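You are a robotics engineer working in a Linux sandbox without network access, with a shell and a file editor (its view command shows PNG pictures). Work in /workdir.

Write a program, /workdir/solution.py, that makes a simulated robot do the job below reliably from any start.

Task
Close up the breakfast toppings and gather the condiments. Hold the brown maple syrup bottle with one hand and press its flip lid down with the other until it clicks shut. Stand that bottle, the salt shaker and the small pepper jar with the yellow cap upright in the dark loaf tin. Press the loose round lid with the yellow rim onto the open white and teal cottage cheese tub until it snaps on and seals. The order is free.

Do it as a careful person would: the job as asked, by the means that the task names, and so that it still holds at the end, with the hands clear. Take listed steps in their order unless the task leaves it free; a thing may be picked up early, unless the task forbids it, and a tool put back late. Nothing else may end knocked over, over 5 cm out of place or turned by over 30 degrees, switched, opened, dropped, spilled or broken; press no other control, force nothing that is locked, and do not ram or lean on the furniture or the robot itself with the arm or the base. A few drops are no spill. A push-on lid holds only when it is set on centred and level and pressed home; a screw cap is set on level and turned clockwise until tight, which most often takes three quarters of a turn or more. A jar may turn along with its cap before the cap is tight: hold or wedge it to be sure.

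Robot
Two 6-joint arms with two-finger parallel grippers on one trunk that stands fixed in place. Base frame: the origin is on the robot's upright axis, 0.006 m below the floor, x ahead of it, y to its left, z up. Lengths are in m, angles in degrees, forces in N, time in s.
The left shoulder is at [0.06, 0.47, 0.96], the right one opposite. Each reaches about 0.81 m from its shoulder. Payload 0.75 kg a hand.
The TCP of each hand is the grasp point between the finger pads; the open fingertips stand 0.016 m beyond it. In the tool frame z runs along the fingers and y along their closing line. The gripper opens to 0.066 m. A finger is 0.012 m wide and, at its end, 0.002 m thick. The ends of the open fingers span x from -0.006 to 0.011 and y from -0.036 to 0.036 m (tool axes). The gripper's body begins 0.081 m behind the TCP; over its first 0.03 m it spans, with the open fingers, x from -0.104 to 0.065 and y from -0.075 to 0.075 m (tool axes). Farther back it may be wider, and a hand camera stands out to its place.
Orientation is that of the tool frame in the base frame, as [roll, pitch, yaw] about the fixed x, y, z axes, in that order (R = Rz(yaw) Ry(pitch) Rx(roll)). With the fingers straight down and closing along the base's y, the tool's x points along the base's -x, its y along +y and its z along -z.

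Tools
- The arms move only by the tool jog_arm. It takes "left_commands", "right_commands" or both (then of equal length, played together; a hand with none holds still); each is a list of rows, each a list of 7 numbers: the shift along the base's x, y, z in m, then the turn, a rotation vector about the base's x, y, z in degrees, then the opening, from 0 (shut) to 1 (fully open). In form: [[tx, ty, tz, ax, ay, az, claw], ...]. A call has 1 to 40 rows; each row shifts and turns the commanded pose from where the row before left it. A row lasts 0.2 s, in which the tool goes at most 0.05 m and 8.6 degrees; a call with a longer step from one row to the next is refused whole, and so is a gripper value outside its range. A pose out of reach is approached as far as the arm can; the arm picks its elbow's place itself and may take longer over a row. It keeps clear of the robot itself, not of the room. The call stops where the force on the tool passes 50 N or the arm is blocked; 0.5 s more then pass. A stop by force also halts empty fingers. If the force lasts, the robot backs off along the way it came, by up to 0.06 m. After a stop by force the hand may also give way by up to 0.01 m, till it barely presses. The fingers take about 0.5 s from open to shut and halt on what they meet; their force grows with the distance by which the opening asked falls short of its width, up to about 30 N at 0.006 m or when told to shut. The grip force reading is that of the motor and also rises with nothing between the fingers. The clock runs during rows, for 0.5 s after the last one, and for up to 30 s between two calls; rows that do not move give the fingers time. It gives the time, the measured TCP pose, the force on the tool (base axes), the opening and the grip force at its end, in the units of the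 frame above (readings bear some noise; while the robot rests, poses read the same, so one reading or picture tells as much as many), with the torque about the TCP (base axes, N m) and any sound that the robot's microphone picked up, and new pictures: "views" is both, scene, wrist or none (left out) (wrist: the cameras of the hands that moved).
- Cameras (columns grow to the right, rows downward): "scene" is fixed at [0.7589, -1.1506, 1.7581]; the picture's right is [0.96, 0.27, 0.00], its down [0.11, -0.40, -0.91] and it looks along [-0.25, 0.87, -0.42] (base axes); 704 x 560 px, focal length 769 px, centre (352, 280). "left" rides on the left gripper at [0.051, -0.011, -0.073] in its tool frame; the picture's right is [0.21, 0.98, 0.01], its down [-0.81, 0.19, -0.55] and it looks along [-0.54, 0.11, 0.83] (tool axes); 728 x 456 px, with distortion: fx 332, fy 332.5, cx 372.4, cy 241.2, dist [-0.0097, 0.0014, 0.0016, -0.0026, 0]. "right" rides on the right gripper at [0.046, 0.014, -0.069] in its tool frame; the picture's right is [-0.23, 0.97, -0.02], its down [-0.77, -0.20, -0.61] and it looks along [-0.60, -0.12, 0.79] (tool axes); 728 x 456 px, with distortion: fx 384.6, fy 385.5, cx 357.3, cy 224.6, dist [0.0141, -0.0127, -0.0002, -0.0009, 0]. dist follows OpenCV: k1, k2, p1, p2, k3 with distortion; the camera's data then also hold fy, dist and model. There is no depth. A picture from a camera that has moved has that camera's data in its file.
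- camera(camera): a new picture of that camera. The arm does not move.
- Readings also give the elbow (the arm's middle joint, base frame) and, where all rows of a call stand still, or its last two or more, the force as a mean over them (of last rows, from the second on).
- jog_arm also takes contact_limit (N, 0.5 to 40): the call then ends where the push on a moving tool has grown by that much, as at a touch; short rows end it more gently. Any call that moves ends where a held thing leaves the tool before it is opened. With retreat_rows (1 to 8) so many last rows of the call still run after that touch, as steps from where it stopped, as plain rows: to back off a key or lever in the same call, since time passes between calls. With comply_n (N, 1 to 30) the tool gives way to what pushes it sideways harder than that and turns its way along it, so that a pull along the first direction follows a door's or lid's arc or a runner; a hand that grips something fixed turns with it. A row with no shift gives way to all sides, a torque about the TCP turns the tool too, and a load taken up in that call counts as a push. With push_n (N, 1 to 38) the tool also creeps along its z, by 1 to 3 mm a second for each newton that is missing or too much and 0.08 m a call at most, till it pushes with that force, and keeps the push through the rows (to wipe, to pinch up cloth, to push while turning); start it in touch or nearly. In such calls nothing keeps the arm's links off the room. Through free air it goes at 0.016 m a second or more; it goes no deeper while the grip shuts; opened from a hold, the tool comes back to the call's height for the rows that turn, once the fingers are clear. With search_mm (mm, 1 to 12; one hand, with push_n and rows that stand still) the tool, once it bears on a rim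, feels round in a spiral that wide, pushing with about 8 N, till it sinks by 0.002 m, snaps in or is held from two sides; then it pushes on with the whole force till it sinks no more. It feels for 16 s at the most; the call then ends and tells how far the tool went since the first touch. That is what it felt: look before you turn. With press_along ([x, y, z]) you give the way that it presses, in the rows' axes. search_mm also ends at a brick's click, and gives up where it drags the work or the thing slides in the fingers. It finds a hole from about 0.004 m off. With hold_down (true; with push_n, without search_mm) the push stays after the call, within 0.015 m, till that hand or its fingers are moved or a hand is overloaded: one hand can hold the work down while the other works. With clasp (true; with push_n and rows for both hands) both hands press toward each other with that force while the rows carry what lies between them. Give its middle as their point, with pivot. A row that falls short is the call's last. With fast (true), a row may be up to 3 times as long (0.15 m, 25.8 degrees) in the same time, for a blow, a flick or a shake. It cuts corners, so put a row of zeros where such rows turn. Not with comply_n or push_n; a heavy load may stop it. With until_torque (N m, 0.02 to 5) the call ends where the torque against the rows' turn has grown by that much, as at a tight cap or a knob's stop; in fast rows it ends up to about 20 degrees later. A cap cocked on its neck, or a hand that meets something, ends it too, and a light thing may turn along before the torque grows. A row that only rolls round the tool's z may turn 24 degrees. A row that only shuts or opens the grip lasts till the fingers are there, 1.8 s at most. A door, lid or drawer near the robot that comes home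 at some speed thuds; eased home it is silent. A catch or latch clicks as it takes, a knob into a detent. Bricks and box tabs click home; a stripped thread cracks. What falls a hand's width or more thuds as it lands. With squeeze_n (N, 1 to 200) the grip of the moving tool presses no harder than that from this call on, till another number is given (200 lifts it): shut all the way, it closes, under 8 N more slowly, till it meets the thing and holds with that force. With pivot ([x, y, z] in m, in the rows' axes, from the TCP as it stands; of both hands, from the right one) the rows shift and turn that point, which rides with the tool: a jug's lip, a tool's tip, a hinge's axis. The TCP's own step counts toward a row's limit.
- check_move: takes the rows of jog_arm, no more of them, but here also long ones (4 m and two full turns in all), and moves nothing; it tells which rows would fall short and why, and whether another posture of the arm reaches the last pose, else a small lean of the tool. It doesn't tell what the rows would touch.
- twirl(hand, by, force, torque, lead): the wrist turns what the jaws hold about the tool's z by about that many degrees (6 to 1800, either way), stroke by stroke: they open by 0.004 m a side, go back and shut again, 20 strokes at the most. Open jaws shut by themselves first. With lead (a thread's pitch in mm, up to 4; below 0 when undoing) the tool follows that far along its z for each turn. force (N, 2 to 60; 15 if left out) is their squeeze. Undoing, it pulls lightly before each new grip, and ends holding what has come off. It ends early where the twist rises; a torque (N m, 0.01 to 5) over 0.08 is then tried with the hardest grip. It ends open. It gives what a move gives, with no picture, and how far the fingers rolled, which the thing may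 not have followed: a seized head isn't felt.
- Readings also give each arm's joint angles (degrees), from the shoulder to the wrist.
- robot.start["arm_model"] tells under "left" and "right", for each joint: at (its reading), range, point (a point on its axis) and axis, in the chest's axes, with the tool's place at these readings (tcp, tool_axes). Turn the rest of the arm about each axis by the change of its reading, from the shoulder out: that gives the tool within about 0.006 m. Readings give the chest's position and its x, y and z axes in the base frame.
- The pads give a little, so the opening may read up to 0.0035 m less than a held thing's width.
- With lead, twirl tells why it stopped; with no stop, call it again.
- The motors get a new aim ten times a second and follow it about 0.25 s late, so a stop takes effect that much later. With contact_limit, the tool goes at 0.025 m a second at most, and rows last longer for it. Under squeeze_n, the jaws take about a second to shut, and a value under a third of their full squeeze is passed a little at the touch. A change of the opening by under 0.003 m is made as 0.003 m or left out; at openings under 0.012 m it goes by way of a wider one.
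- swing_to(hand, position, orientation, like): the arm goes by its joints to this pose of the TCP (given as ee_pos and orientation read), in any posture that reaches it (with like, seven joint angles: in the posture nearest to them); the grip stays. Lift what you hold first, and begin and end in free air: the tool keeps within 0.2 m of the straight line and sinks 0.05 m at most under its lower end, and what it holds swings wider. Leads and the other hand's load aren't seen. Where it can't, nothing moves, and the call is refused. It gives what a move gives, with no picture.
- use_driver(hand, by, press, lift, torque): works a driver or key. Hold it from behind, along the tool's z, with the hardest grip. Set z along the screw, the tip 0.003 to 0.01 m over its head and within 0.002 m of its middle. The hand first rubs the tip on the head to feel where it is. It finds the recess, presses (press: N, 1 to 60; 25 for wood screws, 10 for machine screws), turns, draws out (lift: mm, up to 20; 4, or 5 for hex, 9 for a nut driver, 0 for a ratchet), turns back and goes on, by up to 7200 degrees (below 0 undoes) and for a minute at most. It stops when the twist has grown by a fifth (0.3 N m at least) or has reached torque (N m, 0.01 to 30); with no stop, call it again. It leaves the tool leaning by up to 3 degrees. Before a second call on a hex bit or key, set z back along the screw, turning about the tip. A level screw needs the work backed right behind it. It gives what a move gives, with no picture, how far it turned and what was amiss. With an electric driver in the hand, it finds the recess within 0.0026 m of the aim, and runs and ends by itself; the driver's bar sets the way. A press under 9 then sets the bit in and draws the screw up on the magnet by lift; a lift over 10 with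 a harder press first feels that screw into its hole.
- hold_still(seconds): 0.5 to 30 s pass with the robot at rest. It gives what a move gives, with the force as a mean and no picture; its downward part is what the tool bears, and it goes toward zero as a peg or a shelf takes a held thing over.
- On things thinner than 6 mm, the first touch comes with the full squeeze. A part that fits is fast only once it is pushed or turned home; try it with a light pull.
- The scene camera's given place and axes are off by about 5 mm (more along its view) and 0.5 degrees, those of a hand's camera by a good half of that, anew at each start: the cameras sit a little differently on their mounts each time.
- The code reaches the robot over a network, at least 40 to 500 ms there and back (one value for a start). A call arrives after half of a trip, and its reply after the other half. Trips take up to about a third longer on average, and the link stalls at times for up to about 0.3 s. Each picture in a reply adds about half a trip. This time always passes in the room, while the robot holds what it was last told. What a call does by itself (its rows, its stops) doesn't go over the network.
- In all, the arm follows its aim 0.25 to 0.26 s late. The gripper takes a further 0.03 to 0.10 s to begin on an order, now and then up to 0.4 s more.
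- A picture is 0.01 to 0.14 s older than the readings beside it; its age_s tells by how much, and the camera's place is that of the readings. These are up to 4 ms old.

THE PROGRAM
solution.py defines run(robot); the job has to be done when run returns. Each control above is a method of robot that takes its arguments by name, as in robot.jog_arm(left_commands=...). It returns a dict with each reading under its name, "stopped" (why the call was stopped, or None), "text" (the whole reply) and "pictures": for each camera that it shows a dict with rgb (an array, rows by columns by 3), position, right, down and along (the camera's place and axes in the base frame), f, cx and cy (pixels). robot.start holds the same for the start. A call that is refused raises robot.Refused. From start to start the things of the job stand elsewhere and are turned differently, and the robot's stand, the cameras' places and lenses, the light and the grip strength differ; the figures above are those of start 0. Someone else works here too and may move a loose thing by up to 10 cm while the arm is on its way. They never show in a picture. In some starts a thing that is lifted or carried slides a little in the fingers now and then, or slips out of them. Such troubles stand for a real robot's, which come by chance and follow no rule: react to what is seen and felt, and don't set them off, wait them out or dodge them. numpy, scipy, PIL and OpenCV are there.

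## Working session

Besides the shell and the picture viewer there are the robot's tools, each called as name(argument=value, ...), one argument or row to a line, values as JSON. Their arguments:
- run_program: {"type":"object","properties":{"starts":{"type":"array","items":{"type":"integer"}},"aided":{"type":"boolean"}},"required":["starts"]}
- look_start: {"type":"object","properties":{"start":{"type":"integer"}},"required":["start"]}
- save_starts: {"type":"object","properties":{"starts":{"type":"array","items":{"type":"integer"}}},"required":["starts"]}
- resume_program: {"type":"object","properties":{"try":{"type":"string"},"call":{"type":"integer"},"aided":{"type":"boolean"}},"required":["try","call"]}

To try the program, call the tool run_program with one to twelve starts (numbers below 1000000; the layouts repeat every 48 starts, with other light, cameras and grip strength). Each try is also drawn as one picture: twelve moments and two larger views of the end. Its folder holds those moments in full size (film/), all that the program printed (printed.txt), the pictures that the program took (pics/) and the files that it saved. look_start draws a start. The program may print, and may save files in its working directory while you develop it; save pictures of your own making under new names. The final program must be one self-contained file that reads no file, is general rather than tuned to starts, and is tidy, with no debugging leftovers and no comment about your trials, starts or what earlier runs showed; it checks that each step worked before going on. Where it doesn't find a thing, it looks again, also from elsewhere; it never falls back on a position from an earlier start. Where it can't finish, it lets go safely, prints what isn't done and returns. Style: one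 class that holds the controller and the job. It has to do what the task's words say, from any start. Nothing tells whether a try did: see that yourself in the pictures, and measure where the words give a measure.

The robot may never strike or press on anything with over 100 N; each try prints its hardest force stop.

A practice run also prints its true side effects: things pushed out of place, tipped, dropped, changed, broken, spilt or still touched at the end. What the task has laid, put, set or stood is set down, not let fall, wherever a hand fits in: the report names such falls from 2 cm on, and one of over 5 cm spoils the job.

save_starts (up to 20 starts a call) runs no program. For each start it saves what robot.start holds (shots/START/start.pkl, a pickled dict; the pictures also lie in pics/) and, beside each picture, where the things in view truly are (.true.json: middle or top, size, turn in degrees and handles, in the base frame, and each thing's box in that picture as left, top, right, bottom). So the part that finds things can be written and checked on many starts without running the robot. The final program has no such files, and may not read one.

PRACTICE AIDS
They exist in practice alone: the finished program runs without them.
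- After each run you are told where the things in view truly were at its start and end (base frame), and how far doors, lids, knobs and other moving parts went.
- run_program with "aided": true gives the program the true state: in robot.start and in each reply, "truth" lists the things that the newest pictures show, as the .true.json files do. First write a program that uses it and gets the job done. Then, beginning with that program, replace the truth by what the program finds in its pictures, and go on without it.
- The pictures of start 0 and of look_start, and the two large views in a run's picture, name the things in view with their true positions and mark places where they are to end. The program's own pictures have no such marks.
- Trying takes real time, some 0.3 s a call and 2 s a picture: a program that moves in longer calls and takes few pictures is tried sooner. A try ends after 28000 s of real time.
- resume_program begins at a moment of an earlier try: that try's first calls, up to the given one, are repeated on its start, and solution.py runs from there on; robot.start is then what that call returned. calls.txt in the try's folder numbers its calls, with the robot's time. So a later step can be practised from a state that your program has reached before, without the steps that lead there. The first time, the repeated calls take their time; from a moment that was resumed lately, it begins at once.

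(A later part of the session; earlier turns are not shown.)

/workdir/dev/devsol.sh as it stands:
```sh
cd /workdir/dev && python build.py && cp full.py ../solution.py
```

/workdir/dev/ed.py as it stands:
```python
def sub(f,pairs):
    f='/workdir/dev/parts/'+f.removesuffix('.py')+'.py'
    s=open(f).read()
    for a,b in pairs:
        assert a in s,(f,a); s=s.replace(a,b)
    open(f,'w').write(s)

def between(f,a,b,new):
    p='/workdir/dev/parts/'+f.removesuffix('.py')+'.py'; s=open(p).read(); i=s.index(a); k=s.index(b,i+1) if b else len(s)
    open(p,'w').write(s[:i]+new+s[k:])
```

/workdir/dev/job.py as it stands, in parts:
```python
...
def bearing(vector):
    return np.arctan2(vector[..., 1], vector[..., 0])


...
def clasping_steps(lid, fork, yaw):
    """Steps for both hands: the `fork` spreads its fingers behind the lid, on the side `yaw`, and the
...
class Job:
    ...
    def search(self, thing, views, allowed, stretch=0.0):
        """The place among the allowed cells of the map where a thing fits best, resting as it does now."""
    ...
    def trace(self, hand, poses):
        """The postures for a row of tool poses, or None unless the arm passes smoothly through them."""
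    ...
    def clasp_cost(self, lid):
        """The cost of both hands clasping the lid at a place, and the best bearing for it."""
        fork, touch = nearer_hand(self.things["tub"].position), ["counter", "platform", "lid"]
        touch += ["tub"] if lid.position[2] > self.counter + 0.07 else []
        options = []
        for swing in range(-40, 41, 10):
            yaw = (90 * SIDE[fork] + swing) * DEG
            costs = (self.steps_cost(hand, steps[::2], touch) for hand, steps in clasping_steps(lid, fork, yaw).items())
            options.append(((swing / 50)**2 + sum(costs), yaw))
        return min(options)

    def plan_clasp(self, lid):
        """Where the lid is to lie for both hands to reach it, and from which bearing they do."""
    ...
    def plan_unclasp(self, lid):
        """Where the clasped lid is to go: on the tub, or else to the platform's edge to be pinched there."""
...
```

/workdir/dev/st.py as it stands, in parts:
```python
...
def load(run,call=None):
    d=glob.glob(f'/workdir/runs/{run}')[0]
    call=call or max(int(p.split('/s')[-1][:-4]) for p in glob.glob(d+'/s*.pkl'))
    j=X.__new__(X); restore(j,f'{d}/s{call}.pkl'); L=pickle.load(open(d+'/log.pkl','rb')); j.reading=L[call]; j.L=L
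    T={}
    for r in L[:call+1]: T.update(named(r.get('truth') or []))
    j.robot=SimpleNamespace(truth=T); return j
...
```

```bash
cd /workdir/runs/055_start12; grep -v "look_at\|STATE\|take_pictures" dev.txt | sed 's/attempt\///; s/lead_clasp\/step_clasp//; s/  */ /g' | head -105 | cut -c1-260
```

```text
STEP <lambda> []
STEP lay_lid []
PINCHPLAN 22.0 right [ 0.2584 -0.218 0.8028] [ 0.45 25. -90. ]
CLASPPLAN 5.4 [-0.0104 0.0386 0. ] -80
CLASPPLAN to 4.4 [ 0.1636 -0.04 0.833 ] -130
 #119 359.8 slide_lid/hover/go r14 [0.4031, -0.2971, 0.8966] F[2.4, -0.4, 6.5] w0.0659 0.0 
CONFIRM lid [ 0.3529 -0.2459 0.8028] yaw0 tilt0.0 fit0.77/0.77 s8.7 shift [-0.2 1.3 0. ]
 #121 365.1 touch_down/take_steps/line r9 [0.3849, -0.3011, 0.8454] F[2.2, 0.2, 6.2] w0.0659 0.1 
 #122 366.6 touch_down/take_steps/line r3 [0.3847, -0.3013, 0.8295] F[1.6, -2.9, 10.4] w0.0659 0.1 
 #123 368.8 slide_lid/touch_down/push r6 [0.3847, -0.3013, 0.8295] F[0.5, -1.8, 6.3] w0.0659 0.3 
 #124 371.6 lay_lid/slide_lid/push r9 [0.3705, -0.2543, 0.83] F[9.7, 1.7, -1.5] w0.0659 0.1 
 TRUE tublid [0.345, -0.207, 0.81] by [-10. 38. 0.] tilt 0 yaw -45.0 
 #125 373.3 lay_lid/slide_lid/push r4 [0.3707, -0.2541, 0.8299] F[6.9, 2.7, -0.2] w0.0659 0.0 
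 #126 375.0 lay_lid/slide_lid/line r4 [0.369, -0.2678, 0.8732] F[-1.5, 0.8, -9.7] w0.0659 0.0 
LOCATED lid [ 0.343 -0.2076 0.8028] yaw0 tilt0.0 fit0.78/0.77 s2.0 shift [0.3 1. 0. ]
STEP lay_lid []
PINCHPLAN 20.5 right [ 0.2584 -0.2083 0.8028] [ 0.45 25. -90. ]
CLASPPLAN 2.0 [0. 0. 0.] -80
CLASPPLAN to 4.4 [ 0.1636 -0.04 0.833 ] -130
 #131 394.0 lay_lid/clasp_lid/go r17 [0.3625, -0.2563, 0.8949] F[-10.1, -4.6, 1.7] w0.0659 0.1 
 #132 400.7 lay_lid/clasp_lid/go l27 [0.311, -0.1727, 0.8982] F[-10.7, 26.5, -1.7] w0.0655 0.0 
CONFIRM lid [ 0.3429 -0.2077 0.8028] yaw0 tilt0.0 fit0.78/0.77 s2.0 shift [-0.1 -0. 0. ]
 #134 406.0 touch_down/take_steps/line r9 [0.3672, -0.2569, 0.8438] F[1.7, 1.1, 6.4] w0.0659 0.0 
 #135 407.6 take_steps/line/settle r3 [0.3631, -0.2624, 0.843] F[-1.4, 0.2, 1.8] w0.0659 0.0 
 #136 409.1 touch_down/take_steps/line r3 [0.3647, -0.2609, 0.8275] F[3.7, -1.5, 10.5] w0.0655 0.2 
 #137 411.3 clasp_lid/touch_down/push r6 [0.3648, -0.2609, 0.8274] F[4.5, -0.3, 8.5] w0.0655 0.0 
 #138 413.2 lay_lid/clasp_lid/push r5 [0.3587, -0.2485, 0.828] F[-8.4, -5.2, 3.3] w0.0659 0.1 
 TRUE tublid [0.343, -0.203, 0.81] by [-2. 3. 0.] tilt 0 yaw -45.0 
 #139 415.7 touch_down/take_steps/line l8 [0.3261, -0.1688, 0.8613] F[2.9, -6.3, 5.1] w0.0655 0.1 
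 #140 417.2 take_steps/line/settle l3 [0.3321, -0.1692, 0.8612] F[1.5, -0.9, 3.6] w0.0655 0.0 
 #141 418.8 take_steps/line/settle l3 [0.3301, -0.1712, 0.8605] F[-1.7, 4.3, 4.1] w0.0655 0.1 
 #142 420.3 touch_down/take_steps/line l3 [0.3278, -0.1745, 0.8467] F[-12.4, 25.1, 1.0] w0.0655 0.1 
 #143 422.5 clasp_lid/touch_down/push l6 [0.3285, -0.1753, 0.8442] F[-7.3, 14.3, 6.9] w0.0655 0.1 
 #144 424.4 lay_lid/clasp_lid/push l5 [0.3329, -0.1822, 0.8442] F[-15.4, 30.9, 4.9] w0.0659 0.1 
 TRUE tublid [0.345, -0.206, 0.81] by [ 2. -3. 0.] tilt 0 yaw -46.0 
 #145 432.5 lay_lid/clasp_lid/set_fingers l12 [0.3333, -0.1822, 0.843] F[-12.5, 26.2, 6.0] w0.0628 1.6 
STEP lead_clasp ['right']
 #146 434.6 /step_clasp l2 [0.3352, -0.1796, 0.8397] F[8.9, -15.8, -1.5] w0.0519 2.6 r2 [0.3627, -0.2528, 0.831] F[9.9, -1.9, -5.1] w0.0659 0.8 
 TRUE tublid [0.348, -0.208, 0.812] by [ 2. -2. 2.] tilt 3 yaw -46.0 
CLASPED z 0.808 true [ 4. -0. -1.] tilt 3 w 0.0519 2.6
 #147 436.6 /step_clasp l2 [0.3337, -0.1774, 0.8385] F[10.0, -17.5, -3.6] w0.0484 3.4 r2 [0.361, -0.2517, 0.8326] F[7.6, -3.8, -7.9] w0.0659 0.6 
 TRUE tublid [0.346, -0.207, 0.813] by [-2. 1. 1.] tilt 4 yaw -46.0 
CLASPED z 0.811 true [ 2. 1. -2.] tilt 4 w 0.0484 3.4
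 #148 437.9 /step_clasp l2 [0.3314, -0.1759, 0.8383] F[15.6, -26.3, -6.3] w0.048 1.9 r2 [0.3588, -0.2496, 0.8359] F[6.5, -1.9, -9.0] w0.0659 0.3 
 TRUE tublid [0.344, -0.205, 0.815] by [-2. 2. 2.] tilt 6 yaw -45.0 
CLASPED z 0.813 true [ 0. 3. -3.] tilt 6 w 0.048 1.9
 #149 439.3 /step_clasp l2 [0.3298, -0.1767, 0.8475] F[14.7, -26.8, -5.3] w0.0484 2.3 r2 [0.3576, -0.2512, 0.8364] F[0.6, -3.8, -10.2] w0.0659 0.6 
 TRUE tublid [0.343, -0.207, 0.819] by [-1. -2. 4.] tilt 1 yaw -46.0 
CLASPED z 0.816 true [-1. 0. -1.] tilt 1 w 0.0484 2.3
 #150 440.6 /step_clasp l2 [0.3303, -0.1772, 0.8598] F[-2.9, 7.8, -8.6] w0.0484 2.6 r2 [0.3579, -0.2515, 0.847] F[4.0, -2.9, -9.7] w0.0659 0.6 
 TRUE tublid [0.343, -0.207, 0.83] by [ 0. 0. 11.] tilt 2 yaw -46.0 
CLASPED z 0.826 true [ 1. 1. -1.] tilt 2 w 0.0484 2.6
 #151 442.4 /step_clasp l2 [0.3296, -0.1769, 0.8732] F[-2.4, 5.7, -8.9] w0.0445 1.8 r2 [0.3566, -0.2527, 0.86] F[-0.7, -4.6, -10.8] w0.0659 0.4 
 TRUE tublid [0.343, -0.209, 0.843] by [ 0. -2. 13.] tilt 3 yaw -46.0 
CLASPED z 0.838 true [ 1. -1. 1.] tilt 3 w 0.0445 1.8
 #152 444.3 /step_clasp l2 [0.3311, -0.1739, 0.882] F[1.7, -2.7, -6.8] w0.0413 1.9 r2 [0.3572, -0.25, 0.8731] F[0.3, -5.2, -9.8] w0.0659 0.7 
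 TRUE tublid [0.344, -0.207, 0.855] by [ 1. 2. 12.] tilt 1 yaw -46.0 
CLASPED z 0.849 true [1. 1. 1.] tilt 1 w 0.0413 1.9
 #153 445.6 /step_clasp l2 [0.3319, -0.1727, 0.8888] F[-2.5, 5.8, -9.3] w0.041 2.4 r2 [0.3578, -0.2483, 0.885] F[0.9, -4.1, -9.5] w0.0659 0.6 
 TRUE tublid [0.345, -0.206, 0.865] by [ 1. 1. 10.] tilt 3 yaw -46.0 
CLASPED z 0.861 true [ 1. 1. -0.] tilt 3 w 0.041 2.4
 #154 447.4 /step_clasp l2 [0.3262, -0.1652, 0.8932] F[7.4, -12.4, -4.4] w0.0331 2.4 r2 [0.3491, -0.2451, 0.8848] F[16.1, 0.4, -2.1] w0.0659 0.5 
 TRUE tublid [0.338, -0.202, 0.867] by [-7. 4. 2.] tilt 3 yaw -48.0 
CLASPED z 0.862 true [ 1. -1. 0.] tilt 3 w 0.0331 2.4
 #155 448.8 /step_clasp l2 [0.3206, -0.1586, 0.8866] F[13.3, -22.7, -3.1] w0.0335 2.6 r2 [0.3404, -0.2386, 0.8835] F[15.3, -1.0, -2.4] w0.0659 0.3 
 TRUE tublid [0.331, -0.195, 0.864] by [-7. 7. -3.] tilt 1 yaw -50.0 
CLASPED z 0.862 true [ 0. 0. -3.] tilt 1 w 0.0335 2.6
 #156 450.1 /step_clasp l2 [0.317, -0.1502, 0.8901] F[4.5, -8.3, -6.3] w0.0335 2.5 r2 [0.3341, -0.2309, 0.8833] F[13.2, -0.9, -3.3] w0.0659 0.1 
 TRUE tublid [0.326, -0.187, 0.866] by [-5. 8. 2.] tilt 1 yaw -51.0 
CLASPED z 0.862 true [ 2. 2. -0.] tilt 1 w 0.0335 2.5
 #157 451.4 /step_clasp l2 [0.3112, -0.1443, 0.8893] F[12.4, -19.5, -2.7] w0.0331 2.6 r2 [0.3254, -0.2256, 0.8829] F[13.8, -0.9, -2.9] w0.0659 0.2 
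 TRUE tublid [0.319, -0.181, 0.865] by [-7. 6. -1.] tilt 2 yaw -53.0 
CLASPED z 0.862 true [ 1. 2. -1.] tilt 2 w 0.0331 2.6
 #158 452.7 /step_clasp l2 [0.3073, -0.1386, 0.8873] F[12.6, -19.1, -3.3] w0.0335 3.1 r2 [0.319, -0.2198, 0.8835] F[13.2, -1.8, -2.5] w0.0659 0.4 
 TRUE tublid [0.314, -0.176, 0.865] by [-5. 5. 0.] tilt 0 yaw -55.0 
CLASPED z 0.862 true [ 3. 1. -1.] tilt 0 w 0.0335 3.1
 #159 454.1 /step_clasp l2 [0.3031, -0.1329, 0.8894] F[11.1, -14.5, -4.3] w0.0335 3.7 r2 [0.3101, -0.2146, 0.8824] F[14.6, -2.4, -2.3] w0.0659 0.0 
 TRUE tublid [0.307, -0.17, 0.866] by [-7. 6. 1.] tilt 2 yaw -57.0 
CLASPED z 0.862 true [ 2. 1. -0.] tilt 2 w 0.0335 3.7
 #160 455.4 /step_clasp l2 [0.2973, -0.1275, 0.8899] F[9.8, -14.4, -4.2] w0.0339 4.1 r2 [0.3022, -0.2094, 0.8822] F[13.7, -2.7, -2.6] w0.0659 0.9 
 TRUE tublid [0.3, -0.165, 0.866] by [-7. 5. 0.] tilt 3 yaw -59.0 
CLASPED z 0.862 true [ 2. 0. -0.] tilt 3 w 0.0339 4.1
 #161 456.7 /step_clasp l2 [0.2924, -0.119, 0.8877] F[10.8, -13.4, -3.8] w0.0335 3.3 r2 [0.2936, -0.2009, 0.8818] F[13.6, -1.1, -2.5] w0.0659 0.2 
 TRUE tublid [0.293, -0.156, 0.865] by [-7. 9. -1.] tilt 1 yaw -61.0 
CLASPED z 0.862 true [ 1. 3. -1.] tilt 1 w 0.0335 3.3
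 #162 458.1 /step_clasp l2 [0.2872, -0.115, 0.8842] F[10.0, -12.7, -5.7] w0.0339 3.5 r2 [0.286, -0.1971, 0.8819] F[11.3, -1.4, -2.4] w0.0659 0.7 
 TRUE tublid [0.287, -0.152, 0.864] by [-6. 4. -1.] tilt 2 yaw -62.0 
CLASPED z 0.862 true [ 1. 1. -2.] tilt 2 w 0.0339 3.5
 #163 459.4 /step_clasp l2 [0.2818, -0.1096, 0.8895] F[11.4, -13.1, -5.2] w0.0335 3.1 r2 [0.2782, -0.1917, 0.8819] F[9.2, -1.8, -2.3] w0.0659 1.0 
 TRUE tublid [0.281, -0.147, 0.866] by [-6. 5. 2.] tilt 3 yaw -64.0 
CLASPED z 0.862 true [ 2. 0. -0.] tilt 3 w 0.0335 3.1
 #164 460.7 /step_clasp l2 [0.2774, -0.1027, 0.8857] F[11.3, -11.8, -5.3] w0.0339 3.9 r2 [0.2702, -0.1848, 0.8801] F[8.7, -1.3, -2.3] w0.0659 0.0 
 TRUE tublid [0.275, -0.14, 0.864] by [-6. 7. -2.] tilt 1 yaw -66.0 
CLASPED z 0.862 true [ 2. 2. -2.] tilt 1 w 0.0339 3.9
 #165 462.0 /step_clasp l2 [0.272, -0.097, 0.8873] F[11.7, -12.0, -5.6] w0.0335 2.9 r2 [0.2615, -0.1794, 0.881] F[6.2, -0.9, -5.7] w0.0659 0.3 
 TRUE tublid [0.268, -0.134, 0.866] by [-7. 6. 2.] tilt 1 yaw -68.0 
CLASPED z 0.862 true [ 2. 2. -0.] tilt 1 w 0.0335 2.9
 #166 463.4 /step_clasp l2 [0.2665, -0.0926, 0.8903] F[11.2, -12.5, -4.2] w0.0331 2.5 r2 [0.2536, -0.1749, 0.8776] F[-4.6, -12.2, 4.4] w0.0659 0.4 
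 TRUE tublid [0.261, -0.13, 0.865] by [-7. 4. -1.] tilt 6 yaw -69.0 
CLASPED z 0.862 true [ 1. -0. -1.] tilt 6 w 0.0331 2.5
 #167 464.8 /step_clasp l2 [0.262, -0.0839, 0.8843] F[11.2, -11.3, -5.0] w0.0335 2.8 r2 [0.2466, -0.1657, 0.8833] F[-1.3, -6.9, -7.7] w0.0659 0.0 
 TRUE tublid [0.256, -0.12, 0.867] by [-5. 10. 2.] tilt 3 yaw -71.0 
CLASPED z 0.862 true [2. 4. 1.] tilt 3 w 0.0335 2.8
 #168 466.2 /step_clasp l2 [0.2577, -0.0792, 0.8855] F[10.0, -7.2, -5.7] w0.0331 2.1 r2 [0.239, -0.161, 0.8789] F[-3.0, -9.6, 5.7] w0.0659 0.5 
 TRUE tublid [0.249, -0.116, 0.865] by [-7. 4. -2.] tilt 1 yaw -73.0 
```

```bash
cd /workdir/runs/055_start12; grep -B14 -A10 -m1 TROUBLE dev.txt | sed 's/attempt\///; s/lead_clasp\/step_clasp//; s/  */ /g' | cut -c1-330; grep -n "TROUBLE\|PLAN\|LOCATED" dev.txt | cut -c1-150; tail -8 dev.txt | cut -c1-330
```

```text
 TRUE tublid [0.268, -0.134, 0.866] by [-7. 6. 2.] tilt 1 yaw -68.0 
CLASPED z 0.862 true [ 2. 2. -0.] tilt 1 w 0.0335 2.9
 #166 463.4 /step_clasp l2 [0.2665, -0.0926, 0.8903] F[11.2, -12.5, -4.2] w0.0331 2.5 r2 [0.2536, -0.1749, 0.8776] F[-4.6, -12.2, 4.4] w0.0659 0.4 
 TRUE tublid [0.261, -0.13, 0.865] by [-7. 4. -1.] tilt 6 yaw -69.0 
CLASPED z 0.862 true [ 1. -0. -1.] tilt 6 w 0.0331 2.5
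 #167 464.8 /step_clasp l2 [0.262, -0.0839, 0.8843] F[11.2, -11.3, -5.0] w0.0335 2.8 r2 [0.2466, -0.1657, 0.8833] F[-1.3, -6.9, -7.7] w0.0659 0.0 
 TRUE tublid [0.256, -0.12, 0.867] by [-5. 10. 2.] tilt 3 yaw -71.0 
CLASPED z 0.862 true [2. 4. 1.] tilt 3 w 0.0335 2.8
 #168 466.2 /step_clasp l2 [0.2577, -0.0792, 0.8855] F[10.0, -7.2, -5.7] w0.0331 2.1 r2 [0.239, -0.161, 0.8789] F[-3.0, -9.6, 5.7] w0.0659 0.5 
 TRUE tublid [0.249, -0.116, 0.865] by [-7. 4. -2.] tilt 1 yaw -73.0 
CLASPED z 0.862 true [ 2. 2. -1.] tilt 1 w 0.0331 2.1
 #169 467.6 /step_clasp l2 [0.2526, -0.0752, 0.8875] F[11.8, -12.7, -4.5] w0.0331 1.8 r2 [0.231, -0.1565, 0.8772] F[-5.4, -13.2, 2.7] w0.0659 0.2 
 TRUE tublid [0.243, -0.111, 0.865] by [-6. 5. 0.] tilt 4 yaw -75.0 
CLASPED z 0.861 true [ 2. 1. -1.] tilt 4 w 0.0331 1.8
TROUBLE RuntimeError('the clasp was stopped')
STEP lead_clasp ['right']
 #170 468.9 /step_clasp l2 [0.2576, -0.0802, 0.8862] F[-6.4, 23.0, 2.2] w0.0335 3.3 r2 [0.2398, -0.1618, 0.8778] F[4.3, 4.7, -3.8] w0.0659 0.2 
 TRUE tublid [0.25, -0.116, 0.865] by [ 7. -5. 0.] tilt 2 yaw -72.0 
CLASPED z 0.86 true [2. 3. 1.] tilt 2 w 0.0335 3.3
 #171 470.2 /step_clasp l2 [0.2648, -0.0876, 0.8826] F[-5.5, 24.1, 2.5] w0.0335 2.8 r2 [0.2491, -0.1695, 0.8797] F[5.5, 4.4, -4.6] w0.0659 0.5 
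 TRUE tublid [0.258, -0.124, 0.864] by [ 8. -8. -1.] tilt 2 yaw -71.0 
CLASPED z 0.86 true [ 3. 2. -0.] tilt 2 w 0.0335 2.8
 #172 471.8 /step_clasp l2 [0.2703, -0.0958, 0.8858] F[-4.2, 23.9, 1.7] w0.0335 3.3 r2 [0.2586, -0.1778, 0.8767] F[-11.1, -17.6, -0.7] w0.0659 0.4 
 TRUE tublid [0.265, -0.133, 0.863] by [ 7. -9. -1.] tilt 3 yaw -69.0 
CLASPED z 0.86 true [ 3. -0. -1.] tilt 3 w 0.0335 3.3
5:PINCHPLAN 22.0 right [ 0.2584 -0.218   0.8028] [  0.45  25.   -90.  ]
6:CLASPPLAN 5.4 [-0.0104  0.0386  0.    ] -80
7:CLASPPLAN to 4.4 [ 0.1636 -0.04    0.833 ] -130
22:LOCATED lid [ 0.343  -0.2076  0.8028] yaw0 tilt0.0 fit0.78/0.77 s2.0 shift [0.3 1.  0. ]
25:PINCHPLAN 20.5 right [ 0.2584 -0.2083  0.8028] [  0.45  25.   -90.  ]
26:CLASPPLAN 2.0 [0. 0. 0.] -80
27:CLASPPLAN to 4.4 [ 0.1636 -0.04    0.833 ] -130
119:TROUBLE RuntimeError('the clasp was stopped')
191:TROUBLE RuntimeError('the clasped lid did not get to its goal')
207:LOCATED lid [ 0.3441 -0.2036  0.8058] yaw0 tilt0.0 fit0.78/0.77 s2.0 shift [0.4 3.8 0. ]
210:PINCHPLAN 15.9 right [ 0.2583 -0.2043  0.8058] [  0.45  25.   -90.  ]
211:CLASPPLAN 1.7 [0. 0. 0.] -90
212:CLASPPLAN to 4.4 [ 0.1636 -0.04    0.833 ] -130
295:TROUBLE RuntimeError('the clasp was stopped')
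359:TROUBLE RuntimeError('the clasped lid did not get to its goal')
CLASPED z 0.805 true [2. 1. 0.] tilt 0 w 0.0347 3.2
  #261 635.5 lay_lid/clasp_lid/set_fingers l3 [0.3461, -0.1707, 0.8428] F[0.8, -1.3, 5.5] w0.0647 0.2  
      TRUE tublid [0.345, -0.198, 0.81] by [-3.  4.  0.] tilt 0 yaw -50.0 
  #262 637.7 lay_lid/clasp_lid/line l6 [0.3406, -0.1422, 0.8421] F[13.7, -25.0, -6.0] w0.0655 0.0  
      TRUE tublid [0.343, -0.195, 0.81] by [-2.  3.  0.] tilt 0 yaw -50.0 
  #263 639.8 lay_lid/clasp_lid/line r6 [0.353, -0.2685, 0.8373] F[9.7, 5.9, -7.0] w0.0659 0.2  
TROUBLE RuntimeError('the clasped lid did not get to its goal')
STATE at call 263 cpu 13
```

```bash
cd /workdir/dev && export OMP_NUM_THREADS=1 OPENBLAS_NUM_THREADS=1 && python - <<'EOF'
from ed import *
sub('80_lid',[('''        for swing in range(-40, 41, 10):
            yaw = (90 * SIDE[fork] + swing) * DEG
''','''        for swing in range(30, 101, 10):
            yaw = bearing(SHOULDER[fork][0] - lid.position) - SIDE[fork] * swing * DEG
'''),('((swing / 50)**2 + sum(costs), yaw)','((swing / 60 - 1)**2 + sum(costs), yaw)')])
EOF
sh devsol.sh; python - <<'EOF'
from st import *
for run in ('053_start12','053_start37','053_start14','053_start22','053_start26'):
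    c=int(re.search(r'STATE at call (\d+) cpu \d+\nSTEP lay_lid',open(f'/workdir/runs/{run}/dev.txt').read())[1])
    j=load(run,c); lid=j.things['lid']; print(run,c)
    t=time.time(); a=j.plan_clasp(lid); r=j.plan_unclasp(lid)
    for x in (a,r): print([(j.trace(h,[s[-1][:2]])[0]/DEG).round() for h,s in clasping_steps(x[2],'right',x[1]).items()])
EOF
```

```text
053_start12 118
CLASPPLAN 5.3 [-0.0104  0.0386  0.    ] -87
CLASPPLAN to 4.6 [ 0.1636 -0.12    0.833 ] -56
[array([ 28.,  14., 124.,  28.,  36.,  94.]), array([-62.,  62.,  39., -23.,  44., -54.])]
[array([ 58.,   7., 127.,  25.,  41.,  96.]), array([ -88.,   31.,   92.,   44.,   29., -156.])]
053_start37 114
CLASPPLAN 1.1 [0. 0. 0.] -66
CLASPPLAN to 4.5 [ 0.165 -0.12   0.833] -57
[array([ 29.,  18., 119.,  26.,  44.,  75.]), array([-70.,  59.,  47.,   5.,  35., -98.])]
[array([ 59.,   8., 126.,  25.,  41.,  97.]), array([ -88.,   33.,   90.,   44.,   29., -155.])]
053_start14 131
CLASPPLAN 1.1 [0. 0. 0.] -97
CLASPPLAN to 1.5 [ 0.4813 -0.1096  0.8916] -69
[array([ 46.,  22., 114.,  21.,  32., 126.]), array([-54.,  43.,  78., -47.,  37., -15.])]
[array([30., 39., 63., 18., 76., 96.]), array([-50.,  50.,  45., -17.,  48., -63.])]
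053_start22 103
CLASPPLAN 1.3 [0. 0. 0.] -48
CLASPPLAN to 0.2 [ 0.4246 -0.0474  0.903 ] -91
[array([ 38.,  26., 104.,  22.,  54.,  72.]), array([ -73.,   44.,   75.,   35.,   29., -142.])]
[array([ 41.,  29.,  77.,  15.,  63., 126.]), array([-45.,  36.,  70., -37.,  51., -26.])]
053_start26 162
CLASPPLAN 1.8 [0. 0. 0.] -96
CLASPPLAN to 0.2 [ 0.4276 -0.1158  0.8836] -76
[array([ 46.,  19., 120.,  24.,  28., 121.]), array([-58.,  44.,  77., -46.,  33., -19.])]
[array([ 33.,  27.,  85.,  19.,  64., 101.]), array([-53.,  44.,  58., -22.,  43., -55.])]
```

resume_program(
  try="053_start12",
  call=118,
  aided=true,
)

```text
start 12: the program ran to its end; ended at 740 s after 158 calls; force stops 0; side effects: none; picture: runs/056_start12/film.png
truly, at the start (base frame, m): maple flavor bottle middle [0.275, -0.017, 0.884], turned -113.0 degrees; maple flavor bottle flip lid middle [0.306, -0.03, 0.973], turned to 141.5 degrees (shut 0.0, open 150.0); loaf tin top [0.501, -0.001, 0.809], turned 97.0 degrees; spice jar middle [0.367, 0.167, 0.853], turned 16.0 degrees; salt shaker middle [0.276, -0.144, 0.846], turned 26.0 degrees; dairy tub middle [0.46, -0.202, 0.857], turned 152.0 degrees; lid middle [0.367, 0.167, 0.895], turned 16.0 degrees; lid middle [0.355, -0.245, 0.81], turned -47.0 degrees; loaf tin middle [0.501, -0.001, 0.838], turned 97.0 degrees; cereal bowl middle [0.583, -0.37, 0.836], turned -93.0 degrees; flour ramekin middle [0.301, -0.532, 0.827], turned -38.0 degrees
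truly, at the end (base frame, m): maple flavor bottle middle [0.509, -0.055, 0.888], turned 157.0 degrees; maple flavor bottle flip lid middle [0.51, -0.055, 0.971], turned to -0.0 degrees (shut 0.0, open 150.0); loaf tin top [0.501, -0.001, 0.809], turned 97.0 degrees; spice jar middle [0.503, 0.0, 0.856], turned -106.0 degrees; salt shaker middle [0.502, 0.056, 0.85], turned 64.0 degrees; dairy tub middle [0.46, -0.201, 0.857], turned 150.0 degrees; flour ramekin middle [0.301, -0.532, 0.827], turned -38.0 degrees; rolling pin middle [0.307, 0.637, 0.832], turned -109.0 degrees
truly, parts that move: maple flavor bottle flip lid turns from 0 (shut) to 150 (open) degrees: 141.5 at the start, -0 to 141.5 on the way, -0 at the end; island middle drawer slides from 0 (shut) to 378 (open) mm: 0 at the start, 0 to 0 on the way, 0 at the end; island right drawer slides from 0 (shut) to 378 (open) mm: 0 at the start, 0 to 0 on the way, 0 at the end
All done.
```

```bash
cd /workdir/runs/056_start12; awk '/STEP confirm/{p=1} p' dev.txt | grep -v "look_at\|STATE\|take_pictures" | sed 's/attempt\///; s/lead_clasp\/step_clasp//; s/  */ /g; s/F\[[^]]*\]//g' | head -75 | cut -c1-150; grep "INSPECT\|heard" dev.txt
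```

```text
STEP confirm ['lid', 'right']
CONFIRM lid [ 0.164 -0.1182 0.861 ] yaw0 tilt0.0 fit0.76/0.77 s2.0 shift [0.3 1.8 0. ]
STEP lead_clasp ['right']
 #178 482.1 /step_clasp l2 [0.1273, -0.0921, 0.8921]  w0.0417 3.8 r2 [0.1921, -0.1538, 0.8791]  w0.0659 0.9 
 TRUE tublid [0.166, -0.116, 0.862] by [ 0. 0. -3.] tilt 2 yaw -23.0 
CLASPED z 0.858 true [ 3. 4. -0.] tilt 2 w 0.0417 3.8
 #179 483.5 /step_clasp l2 [0.1261, -0.0911, 0.8867]  w0.0413 2.5 r2 [0.1917, -0.1527, 0.8754]  w0.0659 0.5 
 TRUE tublid [0.165, -0.115, 0.857] by [-1. 1. -5.] tilt 1 yaw -23.0 
CLASPED z 0.854 true [ 2. 5. -2.] tilt 1 w 0.0413 2.5
 #180 484.8 /step_clasp l2 [0.1271, -0.0917, 0.8808]  w0.0413 2.3 r2 [0.1927, -0.1535, 0.8735]  w0.0659 0.6 
 TRUE tublid [0.166, -0.115, 0.854] by [ 1. 0. -3.] tilt 2 yaw -23.0 
CLASPED z 0.851 true [ 3. 5. -1.] tilt 2 w 0.0413 2.3
 #181 486.1 /step_clasp l2 [0.1275, -0.0909, 0.8793]  w0.0417 2.8 r2 [0.1934, -0.1525, 0.868]  w0.0659 0.3 
 TRUE tublid [0.166, -0.115, 0.85] by [ 0. 0. -4.] tilt 1 yaw -22.0 
CLASPED z 0.847 true [ 2. 5. -2.] tilt 1 w 0.0417 2.8
 #182 487.5 /step_clasp l2 [0.1284, -0.0917, 0.8736]  w0.0417 3.4 r2 [0.1941, -0.1529, 0.8644]  w0.0659 0.5 
 TRUE tublid [0.167, -0.115, 0.846] by [ 1. 0. -4.] tilt 1 yaw -23.0 
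CLASPED z 0.844 true [ 3. 5. -2.] tilt 1 w 0.0417 3.4
 #183 488.8 /step_clasp l2 [0.1284, -0.0928, 0.8718]  w0.0417 2.9 r2 [0.1952, -0.1546, 0.8603]  w0.0659 0.3 
 TRUE tublid [0.168, -0.117, 0.843] by [ 1. -2. -3.] tilt 1 yaw -23.0 
CLASPED z 0.84 true [ 4. 3. -2.] tilt 1 w 0.0417 2.9
 #184 490.1 /step_clasp l2 [0.1278, -0.0911, 0.8674]  w0.0417 4.1 r2 [0.1955, -0.1515, 0.8591]  w0.0659 0.2 
 TRUE tublid [0.168, -0.114, 0.84] by [ 0. 3. -3.] tilt 2 yaw -22.0 
CLASPED z 0.837 true [ 4. 6. -1.] tilt 2 w 0.0417 4.1
 #185 491.5 /step_clasp l2 [0.1277, -0.0921, 0.8656]  w0.0417 2.9 r2 [0.1962, -0.1523, 0.8549]  w0.0659 0.2 
 TRUE tublid [0.168, -0.115, 0.837] by [ 0. -1. -3.] tilt 0 yaw -21.0 
CLASPED z 0.833 true [ 4. 5. -0.] tilt 0 w 0.0417 2.9
 #186 493.2 lay_lid/clasp_lid/set_fingers l3 [0.1324, -0.0969, 0.8716]  w0.0651 0.1 
 TRUE tublid [0.164, -0.116, 0.837] by [-4. -1. 0.] tilt 0 yaw -21.0 
 #187 495.4 lay_lid/clasp_lid/line l6 [0.1234, -0.0678, 0.8746]  w0.0655 0.1 
 TRUE tublid [0.159, -0.114, 0.837] by [-5. 2. 0.] tilt 0 yaw -20.0 
 #188 497.5 lay_lid/clasp_lid/line r6 [0.2009, -0.1737, 0.8648]  w0.0659 0.2 
LOCATED lid [ 0.1558 -0.1155 0.833 ] yaw0 tilt0.0 fit0.76/0.77 s2.8 shift [-7.8 4.5 0. ]
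STEP lay_lid []
PINCHPLAN 0.2 right [ 0.1558 -0.1155 0.833 ] [180. 45. -90.]
 #194 519.9 hover/park/go l5 [0.2848, 0.4749, 1.2351]  w0.0655 0.0 
 #195 525.6 pinch_lid/hover/go r23 [0.2444, -0.106, 0.9016]  w0.0659 0.2 
CONFIRM lid [ 0.157 -0.1156 0.833 ] yaw0 tilt0.0 fit0.76/0.77 s2.8 shift [ 1.2 -0.2 0. ]
 #197 530.3 pinch_lid/take_steps/line r6 [0.2215, -0.1063, 0.8764]  w0.0429 0.0 
 #198 531.9 take_steps/line/settle r3 [0.2214, -0.1049, 0.8807]  w0.0429 0.0 
 #199 534.0 pinch_lid/take_steps/line r6 [0.2001, -0.1039, 0.8622]  w0.0429 0.1 
 #200 535.5 take_steps/line/settle r3 [0.1997, -0.1043, 0.8579]  w0.0429 0.0 
 #201 537.1 take_steps/line/settle r3 [0.2005, -0.1045, 0.858]  w0.0429 0.1 
 #202 538.8 pinch_lid/take_steps/line r1 [0.2013, -0.1051, 0.8566]  w0.0289 0.2 
 #203 540.1 pinch_lid/take_steps/line r2 [0.2016, -0.1047, 0.8658]  w0.0215 3.0 
 TRUE tublid [0.157, -0.113, 0.843] by [-1. 1. 6.] tilt 7 yaw -21.0 
 #204 542.4 pinch_lid/take_steps/line r3 [0.1977, -0.1057, 0.8853]  w0.0168 0.0 stopped in row 3 (right hand): the held thing left the tool; the comma
 TRUE tublid [0.153, -0.114, 0.853] by [-4. -1. 10.] tilt 20 yaw -22.0 
 #205 543.7 pinch_lid/take_steps/line r2 [0.1949, -0.1059, 0.8909]  w0.0133 3.9 
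 TRUE tublid [0.151, -0.114, 0.856] by [-2. 0. 3.] tilt 25 yaw -23.0 
 #206 546.1 pinch_lid/take_steps/line r3 [0.1816, -0.1041, 0.9095]  w0.0117 0.0 stopped in row 3 (right hand): the held thing left the tool; the comma
 TRUE tublid [0.145, -0.112, 0.866] by [-6. 2. 10.] tilt 40 yaw -25.0 
 #207 547.3 pinch_lid/take_steps/line r1 [0.1796, -0.1048, 0.9121]  w0.0074 14.7 
 TRUE tublid [0.143, -0.113, 0.868] by [-2. -1. 2.] tilt 43 yaw -26.0 
 #208 548.8 lay_lid/pinch_lid/set_fingers r3 [0.1792, -0.106, 0.9119]  w0.007 24.1 
 #209 550.3 lay_lid/pinch_lid/line r3 [0.1804, -0.1049, 0.9393]  w0.0055 24.0 
 TRUE tublid [0.153, -0.111, 0.889] by [10. 3. 21.] tilt 57 yaw -35.0 
 #210 561.2 lower_lid/hover/go r40 [0.4211, -0.182, 1.1324]  w0.0055 24.2 
 TRUE tublid [0.444, -0.187, 1.115] by [291. -76. 226.] tilt 52 yaw 118.0 
 #211 566.0 lower_lid/hover/go r19 [0.4349, -0.2123, 0.9763]  w0.0055 24.2 
 TRUE tublid [0.466, -0.209, 0.969] by [ 22. -22. -146.] tilt 33 yaw 123.0 
CONFIRM tub [ 0.4593 -0.2031 0.8028] yaw0 tilt0.0 fit0.64/0.64 s8.6 shift [0.1 0.1 0. ]
 #213 571.1 lower_lid/take_steps/line r8 [0.4355, -0.2126, 0.9373]  w0.0055 24.6 
 TRUE tublid [0.468, -0.206, 0.929] by [ 2. 4. -40.] tilt 33 yaw 126.0 
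 #214 572.9 lower_lid/take_steps/line r4 [0.4316, -0.2119, 0.9305]  w0.0105 0.1 
 TRUE tublid [0.467, -0.206, 0.924] by [-1. 0. -5.] tilt 26 yaw 128.0 
 #215 574.4 take_steps/line/settle r3 [0.43, -0.2102, 0.9281]  w0.0105 0.1 
 TRUE tublid [0.467, -0.206, 0.923] by [ 0. 0. -1.] tilt 24 yaw 128.0 
 #216 576.3 lower_lid/take_steps/line r4 [0.4277, -0.2074, 0.9214]  w0.0144 0.0 
 TRUE tublid [0.466, -0.205, 0.918] by [-1. 1. -5.] tilt 17 yaw 128.0 
 #217 577.8 take_steps/line/settle r3 [0.4271, -0.2074, 0.9198]  w0.0144 0.1 
 #218 579.4 lower_lid/take_steps/line r3 [0.4259, -0.2111, 0.9145]  w0.0203 0.0 
 TRUE tublid [0.466, -0.206, 0.914] by [ 0. -1. -3.] tilt 10 yaw 131.0 
 #219 580.9 take_steps/line/settle r3 [0.4263, -0.2103, 0.9118]  w0.0199 0.1 
 TRUE tublid [0.466, -0.206, 0.912] by [ 0. 0. -2.] tilt 9 yaw 130.0 
INSPECT lid [ 0.461  -0.2037  0.905 ] yaw-0 tilt5.2 fit0.78/0.77 s3.0 tub [ 0.4593 -0.2031  0.8028] yaw0 tilt0.0 fit0.64/0.64 s8.6 rel [  1.7  -0.6 102.3]
INSPECT lid [ 0.4575 -0.2029  0.9024] yaw-0 tilt0.3 fit0.80/0.77 s3.0 tub [ 0.4593 -0.2031  0.8028] yaw0 tilt0.0 fit0.64/0.64 s8.6 rel [-1.8  0.2 99.7]
  #259 682.6 seal_tub/press/push r18 [0.4586, -0.2023, 0.9302] F[3.6, 0.7, 27.7] w0.0 17.8  ['heard: snap']
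INSPECT lid [ 0.4585 -0.2025  0.9014] yaw-0 tilt0.2 fit0.79/0.77 s3.0 tub [ 0.4593 -0.2031  0.8028] yaw0 tilt0.0 fit0.64/0.64 s8.6 rel [-0.8  0.6 98.7]
```

run_program(
  starts=[27,37,9,11,24,39],
  aided=true,
)

```text
start 27: the program ran to its end; ended at 562 s after 191 calls; force stops 0; side effects: yoghurt/cap on the floor; picture: runs/057_start27/film.png
truly, at the start (base frame, m): maple flavor bottle middle [0.278, 0.095, 0.878], turned 7.0 degrees; maple flavor bottle flip lid middle [0.274, 0.123, 0.972], turned to 114.3 degrees (shut 0.0, open 150.0); loaf tin top [0.53, 0.163, 0.804], turned -58.0 degrees; spice jar middle [0.284, 0.216, 0.847], turned 62.0 degrees; salt shaker middle [0.273, -0.126, 0.844], turned 179.0 degrees; dairy tub middle [0.448, -0.136, 0.851], turned 177.0 degrees; lid middle [0.284, 0.216, 0.888], turned 62.0 degrees; lid middle [0.299, -0.261, 0.805], turned -110.0 degrees; loaf tin middle [0.53, 0.163, 0.833], turned -58.0 degrees; cereal bowl middle [0.517, -0.324, 0.831], turned -133.0 degrees
truly, at the end (base frame, m): maple flavor bottle middle [0.502, 0.207, 0.882], turned 1.0 degrees; maple flavor bottle flip lid middle [0.502, 0.206, 0.963], turned to -0.0 degrees (shut 0.0, open 150.0); spice jar middle [0.53, 0.163, 0.851], turned 142.0 degrees; salt shaker middle [0.563, 0.109, 0.848], turned 158.0 degrees; dairy tub middle [0.448, -0.136, 0.851], turned 177.0 degrees; cereal bowl middle [0.517, -0.324, 0.831], turned -133.0 degrees; rolling pin middle [0.3, 0.53, 0.826], turned -84.0 degrees; lid middle [0.53, 0.163, 0.892], turned 142.0 degrees; flour ramekin middle [0.403, -0.566, 0.822], turned -117.0 degrees; plastic measuring cup middle [0.776, -0.237, 0.842], turned -165.0 degrees
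truly, parts that move: maple flavor bottle flip lid turns from 0 (shut) to 150 (open) degrees: 114.3 at the start, -0 to 114.3 on the way, -0 at the end; island middle drawer slides from 0 (shut) to 373 (open) mm: 0 at the start, 0 to 0 on the way, 0 at the end; island right drawer slides from 0 (shut) to 373 (open) mm: 0 at the start, 0 to 0 on the way, 0 at the end
Trouble: the lid is not to be seen
Trouble: the lid is not to be seen
Trouble: the lid is not to be seen
gave up (dev)

start 37: the program ran to its end; ended at 576 s after 237 calls; force stops 0; side effects: none; picture: runs/057_start37/film.png
truly, at the start (base frame, m): maple flavor bottle middle [0.275, 0.08, 0.877], turned 61.0 degrees; maple flavor bottle flip lid middle [0.246, 0.096, 0.965], turned to 138.4 degrees (shut 0.0, open 150.0); loaf tin top [0.48, 0.173, 0.805], turned -34.0 degrees; spice jar middle [0.275, 0.188, 0.847], turned 66.0 degrees; salt shaker middle [0.401, -0.095, 0.842], turned -59.0 degrees; dairy tub middle [0.557, -0.174, 0.851], turned 5.0 degrees; lid middle [0.275, 0.188, 0.888], turned 66.0 degrees; lid middle [0.318, -0.211, 0.805], turned -97.0 degrees; loaf tin middle [0.48, 0.173, 0.833], turned -34.0 degrees; rolling pin middle [0.285, 0.481, 0.824], turned -102.0 degrees
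truly, at the end (base frame, m): maple flavor bottle middle [0.43, 0.208, 0.881], turned 67.0 degrees; maple flavor bottle flip lid middle [0.43, 0.207, 0.962], turned to -0.0 degrees (shut 0.0, open 150.0); loaf tin top [0.48, 0.173, 0.804], turned -34.0 degrees; spice jar middle [0.473, 0.183, 0.851], turned -108.0 degrees; salt shaker middle [0.533, 0.14, 0.846], turned -92.0 degrees; dairy tub middle [0.557, -0.173, 0.851], turned 6.0 degrees; rolling pin middle [0.285, 0.481, 0.824], turned -102.0 degrees
truly, parts that move: maple flavor bottle flip lid turns from 0 (shut) to 150 (open) degrees: 138.4 at the start, -0 to 138.4 on the way, -0 at the end; island middle drawer slides from 0 (shut) to 369 (open) mm: 0 at the start, 0 to 0 on the way, 0 at the end
Trouble: the clasp was stopped
All done.

start 9: the program ran to its end; ended at 607 s after 212 calls; force stops 0; side effects: none; picture: runs/057_start9/film.png
truly, at the start (base frame, m): maple flavor bottle middle [0.444, -0.436, 0.989], turned 92.0 degrees; maple flavor bottle flip lid middle [0.408, -0.438, 1.09], turned to 132.0 degrees (shut 0.0, open 150.0); loaf tin top [0.64, -0.575, 0.906], turned -1.0 degrees; spice jar middle [0.371, -0.62, 0.954], turned 52.0 degrees; salt shaker middle [0.638, -0.268, 0.948], turned -20.0 degrees; dairy tub middle [0.486, -0.726, 0.959], turned -140.0 degrees; lid middle [0.371, -0.62, 1.001], turned 52.0 degrees
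truly, at the end (base frame, m): maple flavor bottle middle [0.582, -0.577, 0.993], turned 57.0 degrees; maple flavor bottle flip lid middle [0.583, -0.578, 1.085], turned to -0.0 degrees (shut 0.0, open 150.0); spice jar middle [0.642, -0.575, 0.959], turned 11.0 degrees; salt shaker middle [0.713, -0.576, 0.952], turned -1.0 degrees; dairy tub middle [0.486, -0.726, 0.959], turned -140.0 degrees; lid middle [0.111, -0.787, 0.907], turned -120.0 degrees; flour ramekin middle [0.094, -0.897, 0.926], turned -106.0 degrees; cereal bowl middle [0.365, -0.918, 0.939], turned 176.0 degrees; pastry blender middle [0.021, -1.157, 0.916], turned -129.0 degrees; island right drawer middle [0.197, -1.038, 0.756], slid to 0.0 (shut 0.0, open 0.419)
truly, parts that move: maple flavor bottle flip lid turns from 0 (shut) to 150 (open) degrees: 132 at the start, -0 to 150 on the way, -0 at the end; island left drawer slides from 0 (shut) to 419 (open) mm: 0 at the start, 0 to 0 on the way, 0 at the end; island middle drawer slides from 0 (shut) to 419 (open) mm: 0 at the start, 0 to 0 on the way, 0 at the end; island right drawer slides from 0 (shut) to 419 (open) mm: 0 at the start, 0 to 0 on the way, 0 at the end
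Trouble: the fingers missed the bottle
Trouble: the fingers missed the bottle
gave up (dev)

start 11: the program ran to its end; ended at 601 s after 214 calls; force stops 0; side effects: none; picture: runs/057_start11/film.png
truly, at the start (base frame, m): maple flavor bottle middle [0.471, -0.35, 0.998], turned -53.0 degrees; maple flavor bottle flip lid middle [0.502, -0.327, 1.097], turned to 142.8 degrees (shut 0.0, open 150.0); loaf tin top [0.733, -0.584, 0.913], turned 38.0 degrees; spice jar middle [0.514, -0.597, 0.962], turned -124.0 degrees; salt shaker middle [0.645, -0.306, 0.954], turned -77.0 degrees; dairy tub middle [0.451, -0.66, 0.967], turned 149.0 degrees; lid middle [0.514, -0.597, 1.01], turned -124.0 degrees
truly, at the end (base frame, m): maple flavor bottle middle [0.679, -0.626, 1.002], turned 118.0 degrees; maple flavor bottle flip lid middle [0.679, -0.626, 1.096], turned to -0.0 degrees (shut 0.0, open 150.0); spice jar middle [0.716, -0.58, 0.967], turned -43.0 degrees; salt shaker middle [0.768, -0.541, 0.959], turned -57.0 degrees; dairy tub middle [0.451, -0.66, 0.967], turned 149.0 degrees; lid middle [0.119, -0.699, 0.914], turned -145.0 degrees; flour ramekin middle [0.095, -0.89, 0.933], turned -82.0 degrees; cereal bowl middle [0.448, -0.937, 0.947], turned -95.0 degrees; island right drawer middle [0.198, -0.957, 0.76], slid to 0.0 (shut 0.0, open 0.427); teaspoon middle [0.256, -1.055, 0.917], turned -25.0 degrees; pastry blender middle [0.011, -1.067, 0.922], turned -131.0 degrees
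truly, parts that move: maple flavor bottle flip lid turns from 0 (shut) to 150 (open) degrees: 142.8 at the start, -0 to 142.9 on the way, -0 at the end; island middle drawer slides from 0 (shut) to 427 (open) mm: 0 at the start, 0 to 0 on the way, 0 at the end; island right drawer slides from 0 (shut) to 427 (open) mm: 0 at the start, 0 to 0 on the way, 0 at the end
gave up (dev)

start 24: the program ran to its end; ended at 594 s after 254 calls; force stops 0; side effects: none; picture: runs/057_start24/film.png
truly, at the start (base frame, m): maple flavor bottle middle [0.399, 0.544, 0.991], turned -51.0 degrees; maple flavor bottle flip lid middle [0.427, 0.567, 1.091], turned to 137.3 degrees (shut 0.0, open 150.0); loaf tin top [0.72, 0.488, 0.909], turned -4.0 degrees; spice jar middle [0.366, 0.454, 0.957], turned 138.0 degrees; salt shaker middle [0.473, 0.697, 0.949], turned 150.0 degrees; dairy tub middle [0.619, 0.312, 0.962], turned -44.0 degrees; pastry blender middle [0.417, -0.374, 0.919], turned -97.0 degrees; lid middle [0.366, 0.454, 1.003], turned 138.0 degrees; kitchen scale tare button middle [0.568, -0.443, 0.925], slid to -0.0 (shut 0.0, open 0.002); lid middle [0.442, 0.221, 0.91], turned -67.0 degrees; kitchen scale middle [0.661, -0.392, 0.914], turned -94.0 degrees; flour ramekin middle [0.412, -0.108, 0.929], turned -122.0 degrees
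truly, at the end (base frame, m): maple flavor bottle middle [0.665, 0.489, 0.996], turned -84.0 degrees; maple flavor bottle flip lid middle [0.664, 0.489, 1.087], turned to -0.0 degrees (shut 0.0, open 150.0); loaf tin top [0.72, 0.488, 0.909], turned -4.0 degrees; spice jar middle [0.72, 0.49, 0.961], turned 51.0 degrees; salt shaker middle [0.788, 0.482, 0.953], turned -174.0 degrees; dairy tub middle [0.619, 0.312, 0.962], turned -44.0 degrees; pastry blender middle [0.417, -0.374, 0.919], turned -97.0 degrees; lid middle [0.619, 0.312, 1.018], turned -22.0 degrees
truly, parts that move: maple flavor bottle flip lid turns from 0 (shut) to 150 (open) degrees: 137.3 at the start, -0 to 137.3 on the way, -0 at the end; kitchen scale tare button slides from 0 (shut) to 2 (open) mm: -0 at the start, -0 to -0 on the way, -0 at the end; island middle drawer slides from 0 (shut) to 417 (open) mm: 0 at the start, 0 to 0 on the way, 0 at the end; island left drawer slides from 0 (shut) to 417 (open) mm: -0 at the start, -0 to -0 on the way, -0 at the end; island right drawer slides from 0 (shut) to 417 (open) mm: 0 at the start, 0 to 0 on the way, 0 at the end
Trouble: the bottle is not where it was
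All done.

start 39: the program ran to its end; ended at 615 s after 254 calls; force stops 0; side effects: none; picture: runs/057_start39/film.png
truly, at the start (base frame, m): maple flavor bottle middle [0.47, 0.502, 1.011], turned 87.0 degrees; maple flavor bottle flip lid middle [0.44, 0.504, 1.121], turned to 104.8 degrees (shut 0.0, open 150.0); loaf tin top [0.705, 0.653, 0.926], turned -165.0 degrees; spice jar middle [0.405, 0.733, 0.976], turned 170.0 degrees; salt shaker middle [0.452, 0.368, 0.969], turned -39.0 degrees; dairy tub middle [0.604, 0.361, 0.981], turned -141.0 degrees; lid middle [0.405, 0.733, 1.023], turned 170.0 degrees; pastry blender middle [0.552, -0.376, 0.937], turned -88.0 degrees; lid middle [0.445, 0.189, 0.927], turned -111.0 degrees; flour ramekin middle [0.485, -0.2, 0.947], turned -40.0 degrees
truly, at the end (base frame, m): maple flavor bottle middle [0.634, 0.635, 1.015], turned 112.0 degrees; maple flavor bottle flip lid middle [0.635, 0.635, 1.11], turned to -0.0 degrees (shut 0.0, open 150.0); loaf tin top [0.705, 0.653, 0.926], turned -165.0 degrees; spice jar middle [0.691, 0.65, 0.98], turned -156.0 degrees; salt shaker middle [0.762, 0.67, 0.974], turned -64.0 degrees; dairy tub middle [0.604, 0.361, 0.981], turned -141.0 degrees; pastry blender middle [0.552, -0.376, 0.937], turned -88.0 degrees; lid middle [0.604, 0.361, 1.038], turned -81.0 degrees; flour ramekin middle [0.485, -0.2, 0.947], turned -40.0 degrees
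truly, parts that move: maple flavor bottle flip lid turns from 0 (shut) to 150 (open) degrees: 104.8 at the start, -0 to 104.8 on the way, -0 at the end; kitchen scale tare button slides from 0 (shut) to 2 (open) mm: -0 at the start, -0 to -0 on the way, -0 at the end; island middle drawer slides from 0 (shut) to 430 (open) mm: 0 at the start, 0 to 0 on the way, 0 at the end; island right drawer slides from 0 (shut) to 430 (open) mm: 0 at the start, 0 to 0 on the way, 0 at the end
Trouble: a move is out of reach
All done.
```

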